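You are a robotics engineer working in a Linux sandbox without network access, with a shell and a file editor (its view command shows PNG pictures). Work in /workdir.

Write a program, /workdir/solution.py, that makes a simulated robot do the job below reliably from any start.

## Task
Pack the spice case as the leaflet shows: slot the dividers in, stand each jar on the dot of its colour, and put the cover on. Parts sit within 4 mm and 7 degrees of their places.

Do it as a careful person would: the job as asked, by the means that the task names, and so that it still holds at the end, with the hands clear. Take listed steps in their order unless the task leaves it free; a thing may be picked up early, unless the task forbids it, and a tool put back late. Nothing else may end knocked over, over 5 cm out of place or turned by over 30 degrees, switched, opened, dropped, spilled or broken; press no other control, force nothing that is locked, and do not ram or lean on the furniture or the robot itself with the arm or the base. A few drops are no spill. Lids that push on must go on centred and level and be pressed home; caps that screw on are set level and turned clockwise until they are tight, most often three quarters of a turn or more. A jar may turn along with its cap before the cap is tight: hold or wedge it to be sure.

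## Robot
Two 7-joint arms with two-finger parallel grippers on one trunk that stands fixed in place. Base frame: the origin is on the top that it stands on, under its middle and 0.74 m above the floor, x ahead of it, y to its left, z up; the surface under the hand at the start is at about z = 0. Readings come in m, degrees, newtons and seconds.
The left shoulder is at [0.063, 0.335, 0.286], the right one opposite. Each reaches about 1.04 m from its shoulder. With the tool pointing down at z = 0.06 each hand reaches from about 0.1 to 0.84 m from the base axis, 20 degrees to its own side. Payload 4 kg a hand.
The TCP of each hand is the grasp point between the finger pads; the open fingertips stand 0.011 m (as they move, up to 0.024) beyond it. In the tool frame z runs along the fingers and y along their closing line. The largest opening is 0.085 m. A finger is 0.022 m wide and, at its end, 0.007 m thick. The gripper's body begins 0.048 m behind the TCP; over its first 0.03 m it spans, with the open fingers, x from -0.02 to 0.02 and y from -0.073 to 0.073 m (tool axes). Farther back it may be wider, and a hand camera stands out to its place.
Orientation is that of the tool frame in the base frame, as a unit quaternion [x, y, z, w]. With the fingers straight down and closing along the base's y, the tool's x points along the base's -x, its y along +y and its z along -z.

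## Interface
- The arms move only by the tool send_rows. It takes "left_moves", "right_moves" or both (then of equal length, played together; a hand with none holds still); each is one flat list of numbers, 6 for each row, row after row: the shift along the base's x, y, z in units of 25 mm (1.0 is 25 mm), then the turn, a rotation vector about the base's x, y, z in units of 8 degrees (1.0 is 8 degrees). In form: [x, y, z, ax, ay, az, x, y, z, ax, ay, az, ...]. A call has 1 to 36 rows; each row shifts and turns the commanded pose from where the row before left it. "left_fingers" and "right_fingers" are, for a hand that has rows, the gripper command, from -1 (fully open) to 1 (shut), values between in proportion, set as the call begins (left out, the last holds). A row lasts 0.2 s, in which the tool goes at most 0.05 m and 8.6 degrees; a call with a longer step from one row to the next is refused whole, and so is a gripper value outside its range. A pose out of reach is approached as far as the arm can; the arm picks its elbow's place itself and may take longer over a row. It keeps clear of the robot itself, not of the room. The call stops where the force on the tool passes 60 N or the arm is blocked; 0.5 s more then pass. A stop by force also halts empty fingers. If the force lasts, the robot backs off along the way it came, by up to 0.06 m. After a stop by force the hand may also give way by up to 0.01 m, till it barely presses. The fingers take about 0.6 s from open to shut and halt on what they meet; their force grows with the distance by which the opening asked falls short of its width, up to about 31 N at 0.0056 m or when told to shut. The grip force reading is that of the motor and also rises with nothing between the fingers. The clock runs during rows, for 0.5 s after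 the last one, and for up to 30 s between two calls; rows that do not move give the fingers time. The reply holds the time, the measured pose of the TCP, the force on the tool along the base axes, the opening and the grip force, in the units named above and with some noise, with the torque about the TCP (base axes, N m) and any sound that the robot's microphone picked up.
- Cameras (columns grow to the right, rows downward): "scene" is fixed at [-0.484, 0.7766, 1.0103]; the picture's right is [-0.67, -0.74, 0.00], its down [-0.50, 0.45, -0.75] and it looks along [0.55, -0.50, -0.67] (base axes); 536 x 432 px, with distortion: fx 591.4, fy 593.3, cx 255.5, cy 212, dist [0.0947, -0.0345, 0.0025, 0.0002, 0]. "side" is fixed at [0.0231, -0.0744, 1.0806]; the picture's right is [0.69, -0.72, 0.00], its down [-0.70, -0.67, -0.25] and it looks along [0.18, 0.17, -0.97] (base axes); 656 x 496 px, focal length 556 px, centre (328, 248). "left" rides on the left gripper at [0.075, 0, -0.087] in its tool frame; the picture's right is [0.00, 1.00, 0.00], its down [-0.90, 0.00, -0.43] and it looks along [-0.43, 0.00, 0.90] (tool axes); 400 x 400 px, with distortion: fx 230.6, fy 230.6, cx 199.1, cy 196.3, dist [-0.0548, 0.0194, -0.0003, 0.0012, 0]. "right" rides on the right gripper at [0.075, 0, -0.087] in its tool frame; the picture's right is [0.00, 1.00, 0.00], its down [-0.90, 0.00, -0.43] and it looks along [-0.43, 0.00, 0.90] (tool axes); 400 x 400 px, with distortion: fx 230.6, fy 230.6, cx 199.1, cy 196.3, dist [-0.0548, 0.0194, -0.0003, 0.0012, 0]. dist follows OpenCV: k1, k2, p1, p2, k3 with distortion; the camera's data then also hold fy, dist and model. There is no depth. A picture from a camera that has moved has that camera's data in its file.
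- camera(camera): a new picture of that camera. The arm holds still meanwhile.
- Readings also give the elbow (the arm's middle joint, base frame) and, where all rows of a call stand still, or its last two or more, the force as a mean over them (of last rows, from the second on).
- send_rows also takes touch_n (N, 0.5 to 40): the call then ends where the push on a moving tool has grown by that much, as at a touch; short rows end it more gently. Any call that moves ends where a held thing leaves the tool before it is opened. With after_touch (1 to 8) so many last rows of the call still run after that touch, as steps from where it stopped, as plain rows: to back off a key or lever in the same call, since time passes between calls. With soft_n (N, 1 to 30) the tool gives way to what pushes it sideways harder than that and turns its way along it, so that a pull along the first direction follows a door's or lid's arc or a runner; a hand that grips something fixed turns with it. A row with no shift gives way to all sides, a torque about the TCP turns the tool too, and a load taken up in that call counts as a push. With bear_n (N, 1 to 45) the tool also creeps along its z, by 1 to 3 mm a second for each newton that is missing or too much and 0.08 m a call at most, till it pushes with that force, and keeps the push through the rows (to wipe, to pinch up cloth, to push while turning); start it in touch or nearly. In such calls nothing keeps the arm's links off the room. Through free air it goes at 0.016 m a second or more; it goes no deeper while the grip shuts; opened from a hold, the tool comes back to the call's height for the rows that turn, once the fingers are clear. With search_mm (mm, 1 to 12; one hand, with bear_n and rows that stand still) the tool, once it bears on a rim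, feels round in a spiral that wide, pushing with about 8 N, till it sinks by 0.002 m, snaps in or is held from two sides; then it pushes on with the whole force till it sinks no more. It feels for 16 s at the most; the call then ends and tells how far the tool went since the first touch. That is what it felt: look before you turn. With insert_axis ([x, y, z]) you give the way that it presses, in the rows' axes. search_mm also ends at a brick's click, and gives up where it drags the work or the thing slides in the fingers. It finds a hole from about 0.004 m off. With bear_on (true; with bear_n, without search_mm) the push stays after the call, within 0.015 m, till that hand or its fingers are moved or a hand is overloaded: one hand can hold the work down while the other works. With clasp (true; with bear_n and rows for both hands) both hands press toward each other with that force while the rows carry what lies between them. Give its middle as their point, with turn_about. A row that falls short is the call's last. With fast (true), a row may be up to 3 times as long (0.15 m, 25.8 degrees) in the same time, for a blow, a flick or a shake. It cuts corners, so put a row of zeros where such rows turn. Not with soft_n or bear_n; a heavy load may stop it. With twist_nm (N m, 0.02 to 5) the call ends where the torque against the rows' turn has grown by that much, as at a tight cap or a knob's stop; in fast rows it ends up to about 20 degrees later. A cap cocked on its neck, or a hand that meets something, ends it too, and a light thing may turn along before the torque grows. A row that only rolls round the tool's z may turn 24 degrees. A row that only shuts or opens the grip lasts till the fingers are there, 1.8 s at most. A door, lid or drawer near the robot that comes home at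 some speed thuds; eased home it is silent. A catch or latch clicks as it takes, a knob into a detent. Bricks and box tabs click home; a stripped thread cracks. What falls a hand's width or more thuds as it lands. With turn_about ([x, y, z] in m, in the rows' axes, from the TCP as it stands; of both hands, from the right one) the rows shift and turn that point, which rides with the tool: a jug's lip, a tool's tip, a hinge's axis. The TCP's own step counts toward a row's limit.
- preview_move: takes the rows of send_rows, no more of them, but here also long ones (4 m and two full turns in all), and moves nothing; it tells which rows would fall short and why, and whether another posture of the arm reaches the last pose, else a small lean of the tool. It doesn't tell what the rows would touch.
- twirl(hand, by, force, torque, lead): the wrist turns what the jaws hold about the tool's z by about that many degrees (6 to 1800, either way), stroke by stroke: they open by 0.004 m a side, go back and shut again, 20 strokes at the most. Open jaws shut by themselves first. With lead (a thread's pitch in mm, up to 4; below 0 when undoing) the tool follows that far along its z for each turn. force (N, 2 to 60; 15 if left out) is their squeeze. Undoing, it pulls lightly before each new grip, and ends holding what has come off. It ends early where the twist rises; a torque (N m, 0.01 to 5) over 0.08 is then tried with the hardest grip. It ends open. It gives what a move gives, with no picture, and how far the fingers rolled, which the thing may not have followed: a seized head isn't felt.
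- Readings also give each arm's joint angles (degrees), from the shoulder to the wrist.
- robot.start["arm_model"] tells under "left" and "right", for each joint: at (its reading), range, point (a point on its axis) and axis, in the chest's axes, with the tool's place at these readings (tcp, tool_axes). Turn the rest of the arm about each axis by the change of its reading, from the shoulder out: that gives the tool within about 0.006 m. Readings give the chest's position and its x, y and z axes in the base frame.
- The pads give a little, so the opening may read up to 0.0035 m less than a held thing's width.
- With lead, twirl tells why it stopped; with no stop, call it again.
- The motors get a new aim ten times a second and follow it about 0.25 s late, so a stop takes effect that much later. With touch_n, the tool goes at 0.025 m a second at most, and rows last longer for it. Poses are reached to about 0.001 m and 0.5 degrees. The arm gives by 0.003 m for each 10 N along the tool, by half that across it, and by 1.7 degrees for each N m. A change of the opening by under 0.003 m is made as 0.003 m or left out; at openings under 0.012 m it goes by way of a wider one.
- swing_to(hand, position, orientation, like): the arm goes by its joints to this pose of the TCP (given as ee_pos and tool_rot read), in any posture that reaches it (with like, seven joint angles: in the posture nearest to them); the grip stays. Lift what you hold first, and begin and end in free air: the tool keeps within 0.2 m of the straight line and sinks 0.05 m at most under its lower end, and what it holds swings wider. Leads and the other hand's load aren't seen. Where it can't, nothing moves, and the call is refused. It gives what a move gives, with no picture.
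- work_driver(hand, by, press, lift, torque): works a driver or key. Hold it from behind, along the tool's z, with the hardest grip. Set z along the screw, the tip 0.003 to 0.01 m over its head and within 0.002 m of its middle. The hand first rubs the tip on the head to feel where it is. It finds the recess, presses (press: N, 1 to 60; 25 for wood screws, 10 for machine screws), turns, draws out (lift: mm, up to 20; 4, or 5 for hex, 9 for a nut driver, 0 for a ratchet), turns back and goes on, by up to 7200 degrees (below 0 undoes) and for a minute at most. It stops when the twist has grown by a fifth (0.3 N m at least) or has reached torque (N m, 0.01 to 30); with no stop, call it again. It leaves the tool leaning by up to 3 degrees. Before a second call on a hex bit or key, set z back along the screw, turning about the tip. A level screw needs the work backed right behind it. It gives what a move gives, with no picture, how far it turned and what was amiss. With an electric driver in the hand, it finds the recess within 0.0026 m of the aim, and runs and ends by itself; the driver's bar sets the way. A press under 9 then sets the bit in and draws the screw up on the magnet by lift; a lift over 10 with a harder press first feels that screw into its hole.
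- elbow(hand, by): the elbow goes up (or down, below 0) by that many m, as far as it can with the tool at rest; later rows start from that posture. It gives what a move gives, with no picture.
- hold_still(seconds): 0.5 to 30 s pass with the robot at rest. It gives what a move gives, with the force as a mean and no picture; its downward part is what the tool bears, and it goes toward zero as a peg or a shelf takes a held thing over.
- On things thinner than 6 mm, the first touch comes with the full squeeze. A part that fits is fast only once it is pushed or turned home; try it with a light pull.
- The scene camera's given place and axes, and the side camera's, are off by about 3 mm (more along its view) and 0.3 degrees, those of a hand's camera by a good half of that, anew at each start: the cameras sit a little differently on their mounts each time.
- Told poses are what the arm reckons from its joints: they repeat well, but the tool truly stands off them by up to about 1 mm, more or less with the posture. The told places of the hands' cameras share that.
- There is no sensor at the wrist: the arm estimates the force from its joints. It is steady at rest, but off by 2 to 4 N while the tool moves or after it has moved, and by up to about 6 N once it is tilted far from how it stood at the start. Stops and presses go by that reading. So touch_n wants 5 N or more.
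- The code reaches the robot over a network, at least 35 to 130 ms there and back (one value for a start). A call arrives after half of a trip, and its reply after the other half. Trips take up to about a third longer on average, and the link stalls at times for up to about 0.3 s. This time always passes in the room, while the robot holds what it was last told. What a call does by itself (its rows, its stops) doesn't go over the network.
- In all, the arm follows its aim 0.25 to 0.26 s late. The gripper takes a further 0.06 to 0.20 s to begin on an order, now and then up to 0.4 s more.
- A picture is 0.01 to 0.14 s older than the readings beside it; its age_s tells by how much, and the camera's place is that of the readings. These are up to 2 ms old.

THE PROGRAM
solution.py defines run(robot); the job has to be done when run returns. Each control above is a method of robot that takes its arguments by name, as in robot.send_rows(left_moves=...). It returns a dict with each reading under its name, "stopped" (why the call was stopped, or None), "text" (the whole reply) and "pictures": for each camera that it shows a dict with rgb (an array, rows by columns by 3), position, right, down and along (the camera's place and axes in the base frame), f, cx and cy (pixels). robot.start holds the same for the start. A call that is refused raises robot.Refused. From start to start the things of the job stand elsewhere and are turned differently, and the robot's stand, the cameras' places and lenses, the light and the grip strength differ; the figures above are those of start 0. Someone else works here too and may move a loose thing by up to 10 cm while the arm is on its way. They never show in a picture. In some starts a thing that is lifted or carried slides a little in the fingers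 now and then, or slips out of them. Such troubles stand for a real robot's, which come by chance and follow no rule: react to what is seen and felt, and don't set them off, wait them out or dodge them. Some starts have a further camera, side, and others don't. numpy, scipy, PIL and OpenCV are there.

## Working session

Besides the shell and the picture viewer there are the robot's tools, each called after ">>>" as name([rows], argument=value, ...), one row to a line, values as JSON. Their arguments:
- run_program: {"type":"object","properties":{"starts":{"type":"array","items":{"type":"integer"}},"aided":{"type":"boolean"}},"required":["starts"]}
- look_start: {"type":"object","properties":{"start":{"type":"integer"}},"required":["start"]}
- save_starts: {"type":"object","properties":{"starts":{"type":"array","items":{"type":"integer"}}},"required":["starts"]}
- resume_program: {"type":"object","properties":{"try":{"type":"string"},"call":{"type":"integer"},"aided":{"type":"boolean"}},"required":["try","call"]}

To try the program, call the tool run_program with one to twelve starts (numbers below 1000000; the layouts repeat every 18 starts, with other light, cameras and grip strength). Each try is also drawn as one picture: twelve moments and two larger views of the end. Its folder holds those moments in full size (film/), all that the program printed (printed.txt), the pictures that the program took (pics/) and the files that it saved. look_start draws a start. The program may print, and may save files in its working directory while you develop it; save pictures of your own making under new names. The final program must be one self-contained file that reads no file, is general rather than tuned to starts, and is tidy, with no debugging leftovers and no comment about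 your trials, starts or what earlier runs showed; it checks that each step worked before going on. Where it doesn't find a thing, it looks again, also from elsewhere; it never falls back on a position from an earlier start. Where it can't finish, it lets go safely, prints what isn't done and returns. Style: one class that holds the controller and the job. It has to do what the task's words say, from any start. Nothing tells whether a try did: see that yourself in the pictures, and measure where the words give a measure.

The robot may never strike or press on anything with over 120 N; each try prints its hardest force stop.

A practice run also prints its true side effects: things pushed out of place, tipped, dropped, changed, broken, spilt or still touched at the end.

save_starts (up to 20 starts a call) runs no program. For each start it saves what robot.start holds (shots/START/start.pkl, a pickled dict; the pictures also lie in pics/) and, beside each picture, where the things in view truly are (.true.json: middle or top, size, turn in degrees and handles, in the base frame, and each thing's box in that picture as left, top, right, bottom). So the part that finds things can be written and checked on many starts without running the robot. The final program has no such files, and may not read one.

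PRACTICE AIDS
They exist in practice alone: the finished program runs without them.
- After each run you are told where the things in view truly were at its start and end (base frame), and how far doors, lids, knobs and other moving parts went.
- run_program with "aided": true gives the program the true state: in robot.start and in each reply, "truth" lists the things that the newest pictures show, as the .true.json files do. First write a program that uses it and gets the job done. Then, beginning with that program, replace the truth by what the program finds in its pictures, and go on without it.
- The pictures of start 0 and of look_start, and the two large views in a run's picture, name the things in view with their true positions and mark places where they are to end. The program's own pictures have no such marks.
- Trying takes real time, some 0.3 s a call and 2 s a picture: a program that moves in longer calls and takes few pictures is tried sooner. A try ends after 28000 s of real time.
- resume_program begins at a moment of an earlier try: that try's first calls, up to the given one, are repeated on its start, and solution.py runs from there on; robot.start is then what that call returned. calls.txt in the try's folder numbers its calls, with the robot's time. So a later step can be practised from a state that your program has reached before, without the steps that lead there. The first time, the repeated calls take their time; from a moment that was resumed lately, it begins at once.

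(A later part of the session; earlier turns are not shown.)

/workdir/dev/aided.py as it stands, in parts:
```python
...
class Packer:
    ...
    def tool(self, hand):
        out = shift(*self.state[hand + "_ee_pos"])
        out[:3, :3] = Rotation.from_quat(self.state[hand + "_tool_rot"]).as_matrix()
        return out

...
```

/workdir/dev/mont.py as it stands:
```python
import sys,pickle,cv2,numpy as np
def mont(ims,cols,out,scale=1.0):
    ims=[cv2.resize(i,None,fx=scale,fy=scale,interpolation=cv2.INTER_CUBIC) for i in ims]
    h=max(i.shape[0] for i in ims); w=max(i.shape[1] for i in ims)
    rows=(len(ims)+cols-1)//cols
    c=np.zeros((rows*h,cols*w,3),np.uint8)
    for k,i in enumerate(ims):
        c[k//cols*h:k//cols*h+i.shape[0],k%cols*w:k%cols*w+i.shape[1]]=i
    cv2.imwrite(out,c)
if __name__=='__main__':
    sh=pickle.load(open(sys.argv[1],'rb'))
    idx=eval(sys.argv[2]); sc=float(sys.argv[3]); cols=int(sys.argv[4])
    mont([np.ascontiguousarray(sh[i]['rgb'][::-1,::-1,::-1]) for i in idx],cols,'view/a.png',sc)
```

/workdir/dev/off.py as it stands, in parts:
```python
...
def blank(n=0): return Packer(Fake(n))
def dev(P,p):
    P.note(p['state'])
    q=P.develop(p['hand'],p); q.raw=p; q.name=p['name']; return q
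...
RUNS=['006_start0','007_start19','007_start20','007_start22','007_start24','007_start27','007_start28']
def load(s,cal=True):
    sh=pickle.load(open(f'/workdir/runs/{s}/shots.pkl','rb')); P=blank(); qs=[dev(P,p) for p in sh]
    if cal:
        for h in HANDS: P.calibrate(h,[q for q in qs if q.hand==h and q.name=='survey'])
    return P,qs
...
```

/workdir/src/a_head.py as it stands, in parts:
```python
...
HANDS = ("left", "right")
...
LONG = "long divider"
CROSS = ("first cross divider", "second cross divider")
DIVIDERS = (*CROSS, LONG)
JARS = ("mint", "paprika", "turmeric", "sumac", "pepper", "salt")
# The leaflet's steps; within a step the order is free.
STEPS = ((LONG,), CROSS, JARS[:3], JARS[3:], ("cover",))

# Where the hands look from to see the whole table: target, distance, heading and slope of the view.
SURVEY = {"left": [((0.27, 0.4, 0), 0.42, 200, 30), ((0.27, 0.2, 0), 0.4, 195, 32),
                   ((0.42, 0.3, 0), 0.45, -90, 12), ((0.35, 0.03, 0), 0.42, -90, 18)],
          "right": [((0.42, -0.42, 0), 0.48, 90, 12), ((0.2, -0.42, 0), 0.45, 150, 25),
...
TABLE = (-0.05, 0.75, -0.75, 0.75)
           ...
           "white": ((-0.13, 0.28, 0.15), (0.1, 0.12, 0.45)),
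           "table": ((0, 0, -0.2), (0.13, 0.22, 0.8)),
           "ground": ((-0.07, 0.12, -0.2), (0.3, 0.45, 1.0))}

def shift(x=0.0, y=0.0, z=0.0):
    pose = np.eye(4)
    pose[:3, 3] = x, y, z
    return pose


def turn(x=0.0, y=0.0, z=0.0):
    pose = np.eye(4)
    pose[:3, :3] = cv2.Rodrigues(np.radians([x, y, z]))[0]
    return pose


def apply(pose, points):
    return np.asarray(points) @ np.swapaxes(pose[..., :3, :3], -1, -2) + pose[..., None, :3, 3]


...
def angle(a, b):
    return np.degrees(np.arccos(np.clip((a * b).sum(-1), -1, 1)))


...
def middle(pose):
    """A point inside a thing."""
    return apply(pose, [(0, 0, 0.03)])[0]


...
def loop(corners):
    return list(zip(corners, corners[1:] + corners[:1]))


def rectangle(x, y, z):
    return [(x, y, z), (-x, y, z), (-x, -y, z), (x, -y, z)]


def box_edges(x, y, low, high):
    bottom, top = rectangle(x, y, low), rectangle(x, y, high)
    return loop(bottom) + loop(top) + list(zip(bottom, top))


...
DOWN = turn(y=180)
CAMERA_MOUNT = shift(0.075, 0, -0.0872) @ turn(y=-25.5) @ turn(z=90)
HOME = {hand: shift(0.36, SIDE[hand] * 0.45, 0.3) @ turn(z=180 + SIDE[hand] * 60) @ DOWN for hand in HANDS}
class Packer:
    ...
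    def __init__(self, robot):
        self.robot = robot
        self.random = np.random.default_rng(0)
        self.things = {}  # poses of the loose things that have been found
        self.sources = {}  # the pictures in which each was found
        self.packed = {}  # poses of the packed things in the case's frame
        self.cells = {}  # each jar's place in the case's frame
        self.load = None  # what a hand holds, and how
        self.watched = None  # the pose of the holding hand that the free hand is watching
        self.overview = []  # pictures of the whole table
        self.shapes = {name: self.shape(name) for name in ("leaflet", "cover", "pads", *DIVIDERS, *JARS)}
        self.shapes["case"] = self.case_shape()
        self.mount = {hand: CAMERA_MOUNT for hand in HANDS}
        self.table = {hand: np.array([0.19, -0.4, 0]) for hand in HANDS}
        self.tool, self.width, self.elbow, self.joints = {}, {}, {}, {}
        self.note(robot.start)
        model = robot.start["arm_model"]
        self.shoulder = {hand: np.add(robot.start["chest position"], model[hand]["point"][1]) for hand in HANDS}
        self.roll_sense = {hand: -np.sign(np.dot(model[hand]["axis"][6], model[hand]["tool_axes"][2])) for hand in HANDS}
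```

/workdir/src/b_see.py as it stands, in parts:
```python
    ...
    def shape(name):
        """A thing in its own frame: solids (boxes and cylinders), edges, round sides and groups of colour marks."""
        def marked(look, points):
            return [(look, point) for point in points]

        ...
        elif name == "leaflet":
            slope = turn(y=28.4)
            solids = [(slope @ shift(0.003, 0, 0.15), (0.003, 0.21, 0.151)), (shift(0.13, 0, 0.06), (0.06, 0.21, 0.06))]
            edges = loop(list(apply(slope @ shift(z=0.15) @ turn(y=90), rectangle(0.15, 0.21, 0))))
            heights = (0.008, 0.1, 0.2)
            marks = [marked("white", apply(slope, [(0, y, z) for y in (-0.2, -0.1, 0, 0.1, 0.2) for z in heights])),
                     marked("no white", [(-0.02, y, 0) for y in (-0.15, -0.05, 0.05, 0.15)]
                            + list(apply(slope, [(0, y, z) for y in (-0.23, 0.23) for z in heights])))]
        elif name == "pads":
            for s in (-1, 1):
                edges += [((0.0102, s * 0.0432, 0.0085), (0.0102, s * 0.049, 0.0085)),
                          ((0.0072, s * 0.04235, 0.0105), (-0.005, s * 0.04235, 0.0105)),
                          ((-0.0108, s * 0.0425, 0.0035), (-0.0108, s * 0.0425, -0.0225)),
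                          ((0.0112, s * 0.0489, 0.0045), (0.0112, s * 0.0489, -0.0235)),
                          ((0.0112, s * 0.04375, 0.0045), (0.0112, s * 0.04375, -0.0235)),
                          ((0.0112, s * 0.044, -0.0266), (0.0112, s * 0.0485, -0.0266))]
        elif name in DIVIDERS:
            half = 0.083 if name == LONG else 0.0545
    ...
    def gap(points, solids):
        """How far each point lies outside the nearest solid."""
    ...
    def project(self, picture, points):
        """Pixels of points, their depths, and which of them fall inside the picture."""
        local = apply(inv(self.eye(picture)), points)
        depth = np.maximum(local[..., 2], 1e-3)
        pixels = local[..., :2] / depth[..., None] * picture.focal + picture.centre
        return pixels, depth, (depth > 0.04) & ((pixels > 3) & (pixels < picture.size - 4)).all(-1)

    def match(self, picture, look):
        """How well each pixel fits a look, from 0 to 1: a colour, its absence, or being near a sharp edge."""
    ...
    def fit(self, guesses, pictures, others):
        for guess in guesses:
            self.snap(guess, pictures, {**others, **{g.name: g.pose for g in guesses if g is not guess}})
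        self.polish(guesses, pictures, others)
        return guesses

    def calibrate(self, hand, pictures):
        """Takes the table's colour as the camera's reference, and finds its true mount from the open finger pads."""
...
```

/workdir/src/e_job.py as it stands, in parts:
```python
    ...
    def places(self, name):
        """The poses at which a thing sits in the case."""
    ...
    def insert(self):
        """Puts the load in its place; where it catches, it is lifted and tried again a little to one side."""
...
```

View /workdir/view/v.png

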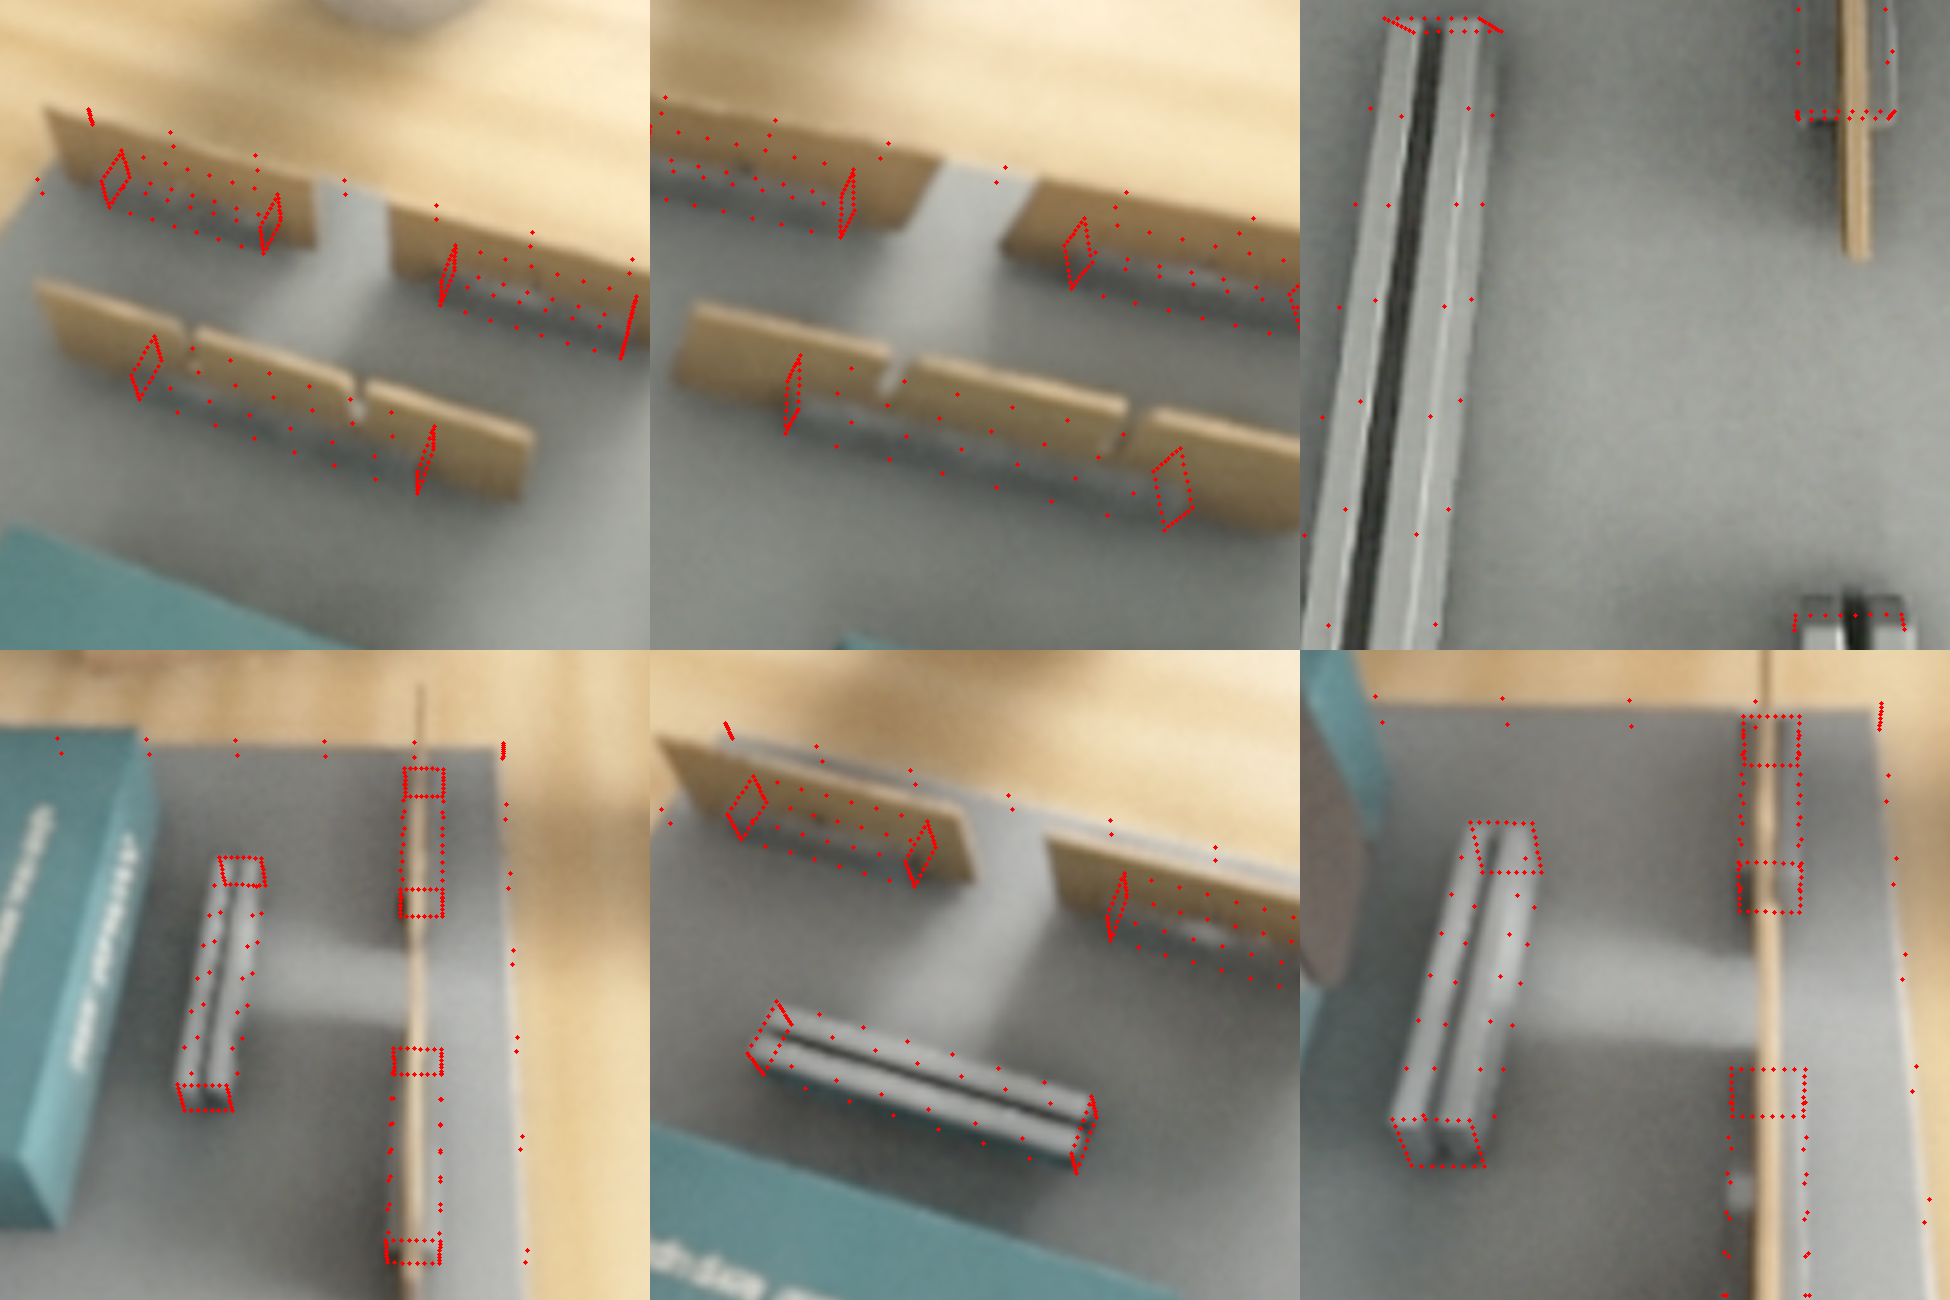

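```bash
cd /workdir; cp -r src src_v1; cat > dev/t20.py <<'E'
import sys; sys.path.insert(0,'dev')
from off import *
# colours of board / dividers as seen in survey pictures
acc={'grey':[], 'birch':[]}
for run in RUNS+['008_start%d'%s for s in (36,37,42,46,49,52)]:
    sh=pickle.load(open(f'/workdir/runs/{run}/shots.pkl','rb'))[:8]; P=blank(); qs=[dev(P,p) for p in sh]
    for h in HANDS: P.calibrate(h,[q for q in qs if q.hand==h])
    B=None
    for p in sh:
        for t in p['truth'] or []:
            if t['name']=='divider board': B=shift(t['centre'][0],t['centre'][1],0)@turn(z=t['yaw'])
    out=[]
    for key,pts in (('grey',[(x,y,.009) for x in (-.11,0,.11) for y in (-.07,)]+[(-.11,-.02,.009),(.11,-.02,.009)]),('birch',[(x,-.035,.04) for x in (-.06,0,.06)]+[(x,-.105,.04) for x in (-.09,-.05,.05,.09)])):
        c=[]
        for q in qs[:3]:
            u,_,ok=P.project(q,apply(B,pts)); u=u[ok].round().astype(int)
            c+=[q.colour[v,uu]-P.table[q.hand] for uu,v in u if q.clear[v,uu]>.9]
        out.append(np.percentile(c,[20,50,80],axis=0).T.round(2).tolist())
    print(run,out)
E
OMP_NUM_THREADS=1 python dev/t20.py
```

```text
006_start0 [[[-0.24, -0.24, -0.23], [0.33, 0.35, 0.38], [-0.54, -0.44, -0.38]], [[0.04, 0.07, 0.08], [-0.12, -0.11, -0.08], [-0.49, -0.46, -0.38]]]
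007_start19 [[[-0.25, -0.24, -0.23], [0.36, 0.36, 0.37], [-0.46, -0.41, -0.17]], [[0.01, 0.06, 0.08], [-0.09, -0.06, 0.02], [-0.51, -0.47, -0.33]]]
007_start20 [[[-0.23, -0.22, -0.22], [0.34, 0.36, 0.36], [-0.71, -0.66, -0.44]], [[0.03, 0.08, 0.08], [-0.13, -0.09, -0.06], [-0.83, -0.68, -0.62]]]
007_start22 [[[-0.22, -0.21, -0.2], [0.32, 0.35, 0.36], [-0.61, -0.41, -0.32]], [[0.08, 0.12, 0.13], [-0.21, -0.16, -0.13], [-0.54, -0.51, -0.46]]]
007_start24 [[[-0.23, -0.23, -0.22], [0.34, 0.35, 0.35], [-0.79, -0.56, -0.38]], [[0.02, 0.07, 0.09], [-0.12, -0.11, -0.06], [-0.49, -0.43, -0.39]]]
007_start27 [[[-0.22, -0.21, -0.2], [0.33, 0.34, 0.34], [-0.56, -0.39, -0.34]], [[0.02, 0.05, 0.06], [-0.07, -0.06, 0.0], [-0.42, -0.28, -0.15]]]
007_start28 [[[-0.25, -0.24, -0.23], [0.35, 0.36, 0.37], [-0.83, -0.69, -0.54]], [[0.0, 0.06, 0.09], [-0.11, -0.1, -0.05], [-1.06, -0.76, -0.63]]]
008_start36 [[[-0.24, -0.23, -0.22], [0.34, 0.34, 0.35], [-0.63, -0.52, -0.39]], [[0.03, 0.08, 0.11], [-0.16, -0.13, -0.1], [-0.67, -0.6, -0.49]]]
008_start37 [[[-0.19, -0.19, -0.18], [0.31, 0.32, 0.33], [-0.43, -0.36, -0.19]], [[0.05, 0.12, 0.14], [-0.19, -0.16, -0.13], [-0.57, -0.49, -0.37]]]
008_start42 [[[-0.21, -0.2, -0.19], [0.3, 0.31, 0.33], [-0.52, -0.43, -0.25]], [[0.09, 0.12, 0.14], [-0.25, -0.21, -0.17], [-0.5, -0.45, -0.32]]]
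008_start46 [[[-0.22, -0.2, -0.2], [0.32, 0.33, 0.34], [-0.63, -0.48, -0.35]], [[0.03, 0.08, 0.09], [-0.11, -0.09, -0.04], [-0.62, -0.55, -0.47]]]
008_start49 [[[-0.22, -0.21, -0.2], [0.31, 0.33, 0.35], [-0.8, -0.61, -0.33]], [[-0.01, 0.1, 0.16], [-0.21, -0.15, -0.09], [-0.95, -0.74, -0.57]]]
008_start52 [[[-0.23, -0.22, -0.21], [0.33, 0.33, 0.34], [-0.6, -0.41, -0.27]], [[0.05, 0.1, 0.14], [-0.2, -0.16, -0.13], [-0.72, -0.61, -0.42]]]
```

```bash
cd /workdir; python - <<'E'
import re
p='src/a_head.py'; s=open(p).read()
s=s.replace('''STEPS = ((LONG,), CROSS, JARS[:3], JARS[3:], ("cover",))
''','''STEPS = ((LONG,), CROSS, JARS[:3], JARS[3:], ("cover",))
THINGS = ("leaflet", "case", "cover", "rack", LONG, *CROSS, *JARS)
# The slots of the board in which the dividers come.
SLOTS = {LONG: [(0, -0.035, 0.009)], **dict.fromkeys(CROSS, [(-0.068, -0.105, 0.009), (0.068, -0.105, 0.009)])}
''')
s=s.replace('''           "table": ((0, 0, -0.2), (0.13, 0.22, 0.8)),
''','''           "grey": ((-0.22, 0.34, -0.5), (0.12, 0.15, 0.7)),
           "table": ((0, 0, -0.2), (0.13, 0.22, 0.8)),
''')
s=s.replace('''CAMERA_MOUNT =''','''UPSIDE_DOWN = shift(z=0.044) @ turn(x=180)
CAMERA_MOUNT =''',1)
s=s.replace('''        self.overview = []  # pictures of the whole table
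        self.shapes = {name: self.shape(name) for name in ("leaflet", "cover", "pads", *DIVIDERS, *JARS)}
''','''        self.overview = []  # the latest pictures of the whole table
        self.first_overview = []
        self.missed = []  # tool poses at which a grasp has failed
        self.shapes = {name: self.shape(name) for name in (*THINGS, "pads") if name != "case"}
''')
open(p,'w').write(s)

p='src/b_see.py'; s=open(p).read()
s=s.replace('''        elif name == "pads":
''','''        elif name == "rack":
            edges, wood = loop(rectangle(0.135, 0.14, 0.009)), []
            for slot, half in zip(SLOTS[LONG] + SLOTS[CROSS[0]], (0.05, 0.033, 0.033)):
                solids.append((shift(*slot) @ shift(z=0.008), (half, 0.008, 0.008)))
                edges += list(apply(shift(*slot), box_edges(half, 0.008, 0, 0.016)[4:]))
                wood += [np.add(slot, (x * half, 0, 0.034)) for x in (-1.3, -0.5, 0.5, 1.3)]
            marks = [marked("birch", wood),
                     marked("grey", [(x, y, 0.009) for x in (-0.12, -0.06, 0, 0.06, 0.12) for y in (-0.06, -0.01, 0.125)]),
                     marked("no grey", [(x, y, 0) for x in (-0.15, 0.15) for y in (-0.1, 0, 0.1)] + rectangle(0.07, 0.155, 0))]
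        elif name == "pads":
''')
open(p,'w').write(s)
E
cat > src/c_find.py <<'E'
    # ------------------------------------------------------------------ finding things

    def evidence(self, pictures, look, points):
        """How much the pictures show a look at these points (rows by columns by 3)."""
        total = count = 0.0
        for picture in pictures:
            pixels, _, inside = self.project(picture, points)
            pixels = pixels.astype(np.float32)
            inside = inside * cv2.remap(picture.clear, pixels, None, cv2.INTER_NEAREST)
            total = total + inside * cv2.remap(self.match(picture, look), pixels, None, cv2.INTER_LINEAR)
            count = count + inside
        return (total / (count + 0.1)).astype(np.float32)

    def colouring(self, name, pose, pictures):
        """How well the pictures' colours fit the thing at a pose, from 0 to 1."""
        groups = [np.mean([self.evidence(pictures, look, apply(pose, [[point]])) for look, point in group])
                  for group in self.shapes[name].marks]
        return np.prod(groups) ** (1 / len(groups))

    def scan(self, name, stances, pictures, area):
        """Poses in an area (x from, x to, y from, y to) at which all groups of the thing's marks fit, best first."""
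        step, marks = 0.004, self.shapes[name].marks
        pad = int(max(norm(point) for group in marks for _, point in group) / step) + 12
        xs, ys = (np.arange(low - pad * step, high + pad * step, step) for low, high in (area[:2], area[2:]))
        floor = np.dstack([*np.meshgrid(xs, ys, indexing="ij"), np.zeros((len(xs), len(ys)))])
        layers, peaks = {}, []

        def layer(look, point):
            i, j, k = np.round(point / step).astype(int)
            if (look, k) not in layers:
                layers[look, k] = self.evidence(pictures, look, floor + (0, 0, k * step))
            return layers[look, k][pad + i:len(xs) - pad + i, pad + j:len(ys) - pad + j]

        for stance in stances:
            score = np.prod([sum(layer(look, apply(stance, [point])[0]) for look, point in group) / len(group) for group in marks], 0)
            tops = np.argwhere((score == cv2.dilate(score, np.ones((9, 9)))) & (score > 0.25 ** len(marks)))
            for i, j in tops[np.argsort(-score[tuple(tops.T)])[:10]]:
                peaks.append((score[i, j], shift(xs[pad + i], ys[pad + j]) @ stance))
        return [pose for _, pose in sorted(peaks, key=lambda peak: -peak[0])]

    @staticmethod
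    def alike(name, a, b, distance, degrees):
        """Whether two poses of a thing are nearly the same, its symmetries aside."""
        turned = angle(a[:3, 2], b[:3, 2])
        if name not in JARS:
            twist = angle(a[:3, 0], b[:3, 0])
            turned = max(turned, twist if name in ("case", "rack") else min(twist, 180 - twist))
        return turned < degrees and norm(middle(a) - middle(b)) < distance

    def slots(self, name):
        return [self.things["rack"] @ shift(*slot) for slot in SLOTS.get(name, ())] if "rack" in self.things else []

    def prospects(self, name, pictures, area):
        """Lists of poses at which a thing may be: first where it belongs, then where it may rest, then where it may have fallen."""
        yield self.slots(name) + ([self.places(name)[0]] if self.cells and name not in THINGS[:2] + ("rack",) else [])
        if name in JARS:
            def stances(heights, tilts):
                return [shift(z=height) @ turn(z=z) @ turn(y=tilt) @ shift(z=-0.035)
                        for height in heights for tilt in tilts for z in range(0, 360 if tilt % 180 else 1, 30)]

            yield self.scan(name, stances([0.04], [0]) + stances([0.029], [90]), pictures, area)
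            yield self.scan(name, stances(np.arange(0.036, 0.11, 0.016), range(0, 181, 30)), pictures, area)
        elif name in DIVIDERS:
            yield self.scan(name, [shift(z=0.008) @ turn(z=z) for z in range(0, 180, 4)], pictures, area)
        elif name == "cover":
            yield self.scan(name, [shift(z=0.008) @ turn(z=z) for z in range(0, 180, 4)], pictures, area)
            yield self.scan(name, [shift(z=height) @ turn(z=z) @ turn(*tilt) for z in range(0, 360, 8) for height, tilt in
                                   ((0.04, (0, 0)), (0.07, (0, 0)), (0.028, (25, 0)), (0.028, (0, 18)), (0.04, (40, 0)), (0.045, (0, 30)))],
                            pictures, area)
        else:
            yield self.scan(name, [turn(z=z) for z in (range(-30, 31, 5) if name == "leaflet" else range(0, 360, 6))], pictures, area)

    def loose_guess(self, name, pose, scale=1.0):
        """A guess for a thing that rests somewhere near a pose."""
        if name in JARS:
            spread, axes = (0.005, 0.005, 0.005, 9, 9, 0), pose @ shift(z=0.035)
        elif any(self.alike(name, pose, slot, 0.015, 10) for slot in self.slots(name)):
            spread, axes = (0.005, 0.004, 0.0005, 1, 0.2, 2), pose @ shift(z=0.022)
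        elif name in DIVIDERS:
            spread, axes = (0.004, 0.004, 0.004, 4, 2.5, 2.5), pose @ shift(z=0.022)
        elif name == "cover":
            spread, axes = (0.006, 0.006, 0.004, 3, 3, 3), pose @ shift(z=0.04)
        else:
            pose = axes = shift(z=-pose[2, 3]) @ pose
            spread = (0.005, 0.005, 0.001, 0, 0, 3)
        return self.guess(name, pose, np.multiply(spread, scale), axes)

    def others(self, *names):
        """The poses of all things but the named ones, a held one included."""
        poses = dict(self.things)
        if self.load:
            poses[self.load.name] = self.tool[self.load.hand] @ self.load.grip
        return {name: pose for name, pose in poses.items() if name not in names}

    def refine(self, name, pose, pictures):
        """Fits a thing that rests near a pose, and rates how well edges and colours bear it out."""
        others = self.others(name)
        guess = self.fit([self.loose_guess(name, pose)], pictures, others)[0]
        if guess.quality > 0.4:
            poses = [guess.pose] + [guess.pose @ UPSIDE_DOWN] * (name in DIVIDERS and guess.pose[2, 2] < 0.95)
            guess = max((self.fit([self.loose_guess(name, each, 0.6)], pictures, others)[0] for each in poses), key=lambda g: g.quality)
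        guess.colour = self.colouring(name, guess.pose, pictures)
        guess.likely = guess.quality > 0.48 and guess.quality + guess.colour > 1
        return guess

    def find(self, name, pictures, area=TABLE):
        """Notes the pose at which the thing fits the pictures best and no other thing is; tells whether it fits anywhere."""
        body = np.array([point for _, point in self.shapes[name].marks[0]])
        solids = self.solids(self.others(name, "leaflet", "rack", *DIVIDERS * (name == "rack")))
        guesses = []
        for poses in self.prospects(name, pictures, area):
            tried = []
            for pose in poses:
                if len(tried) >= (3 if any(guess.quality > 0.58 and guess.colour > 0.62 for guess in guesses) else 16):
                    break
                if not any(self.alike(name, pose, other, 0.02, 25) for other in tried) \
                        and np.mean(self.gap(apply(pose, body), solids) < 0.002) < 0.45:
                    tried.append(pose)
                    guesses.append(self.refine(name, pose, pictures))
            best = max((guess for guess in guesses if guess.likely), key=lambda guess: 2 * guess.quality + guess.colour, default=None)
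            if best and best.quality > 0.56:
                break
        if best:
            self.things[name], self.sources[name] = best.pose, pictures
        return best is not None

E
cat > dev/t21.py <<'E'
import sys; sys.path.insert(0,'dev')
from off import *
from t6 import *
E
sed -n 1,30p dev/t6.py; cat dev/t14.py
```

```text
from off import *
def err(name,T,Tt,tilt):
    h={'case':.025,'cover':.0375,'leaflet':0}.get(name,.035 if name in JARS else .022)
    d=(apply(T,[(0,0,h)])-apply(Tt,[(0,0,h)]))[0]*1000
    dy=wrap(heading(T[:3,0])-heading(Tt[:3,0])); dy=dy if name=='case' else (dy+90)%180-90
    return d, angle(T[:3,2],UP)-tilt, 0 if name in JARS else dy
def alltruth(qs):
    T={};tl={}
    for q in qs:
        a,b=truth(q.raw)
        if CROSS[0] in a and CROSS[1] not in a: a.pop(CROSS[0])
        T.update(a); tl.update(b)
    return T,tl
if __name__=='__main__':
  for s in sys.argv[1:] or RUNS:
    P,qs=load(s); sv=[q for q in qs if q.name=='survey']; T,tl=alltruth(sv); print(s); found={}
    line=''
    for name in ['leaflet','case','cover',*DIVIDERS,*JARS]:
        t=time.time(); g=P.find(name,sv,found)
        if not g: print('  ',name,'NONE'); continue
        k=name if name not in CROSS else min(CROSS,key=lambda k:norm(T[k][:3,3]-g.pose[:3,3]))
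        e=err(name,g.pose,T[k],tl[k]); found[name]=g.pose
        if norm(e[0])>6 or abs(e[1])>8 or abs(e[2])>4: print('   BAD %-9s'%name[:9],e[0].round(1),'tilt %d %+.1f yaw %+.1f'%(tl[k],e[1],e[2]),'q %.2f c %.2f n %d'%(g.quality,g.colour,g.seen))
        line+='%s %d q%.0f c%.0f | '%(name[:3],g.rank,g.quality*100,g.colour*100)
    print('  ',line)
from off import *
from t6 import err,alltruth
for s in sys.argv[1:] or RUNS:
    P,qs=load(s); sv=[q for q in qs if q.name=='survey']; T,tl=alltruth(sv); print(s); P.overview=sv; line=''
    ref=P.refine; log=[]
    def spy(*a):
        g=ref(*a); log.append(g); return g
    P.refine=spy
    for name in ['leaflet','case','cover',LONG,*CROSS,*JARS]:
        if name not in CROSS: log.clear()
        if name not in P.things and not P.find(name,sv): print('  NONE',name,['%.2f %.2f'%(g.quality,g.colour) for g in log]); continue
        g=[g for g in log if g.pose is P.things[name]][0]
        k=name if name not in CROSS else min(CROSS,key=lambda k:norm(T[k][:3,3]-g.pose[:3,3]))
        e=err(name,g.pose,T[k],tl[k])
        if name=='case': e=(e[0],e[1],(e[2]+90)%180-90)
        if norm(e[0])>5 or abs(e[1])>6 or abs(e[2])>3: print('   BAD %-9s'%name[:9],e[0].round(1),'tilt %d %+.1f yaw %+.1f'%(tl[k],e[1],e[2]),'q %.2f c %.2f n %d'%(g.quality,g.colour,g.seen))
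        line+='%s %d q%.0f c%.0f | '%(name[:3],len(log),g.quality*100,g.colour*100)
    print('  ',line); print('  ',P.read_dots(sv),[tuple(np.round(np.array(v)/CELL,1).tolist()) for v in P.cells.values()])
    for h in HANDS: P.tool[h]=HOME[h]; P.joints[h]=POSTURE; P.elbow[h]=P.shoulder[h]+[0.02,0,0.42]; P.width[h]=OPEN
    P.in_reach=lambda *a:True; P.park=lambda h:None
    for step in STEPS:
        for name in sorted(step,key=P.effort):
            for k in range(4):
                t=time.time(); p=P.plan(name,P.places(name)); direct=bool(p); p=p or P.detour(name)
                if not p: print('   NO PLAN',name); break
                a,b=P.split(p.hand,P.things[p.name]@p.grasp),P.split(p.hand,p.goal@p.grasp)
                if not direct or p.cost>3: print('   ',name,p.name,direct,p.hand,"cost %.2f lean %.0f/%.0f roll %.0f/%.0f" % (p.cost, norm(a[0]), norm(b[0]), a[2], b[2]),'from',P.things[p.name][:3,3],P.things[p.name][:3,2],"goal", p.goal[:3, 3].round(3),p.goal[:3,2], "%.1fs" % (time.time() - t))
                P.things[p.name]=p.goal
                if direct: break
            P.packed[name]=inv(P.things['case'])@P.places(name)[0]; P.things.pop(name); P.shapes['case']=P.case_shape()
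```

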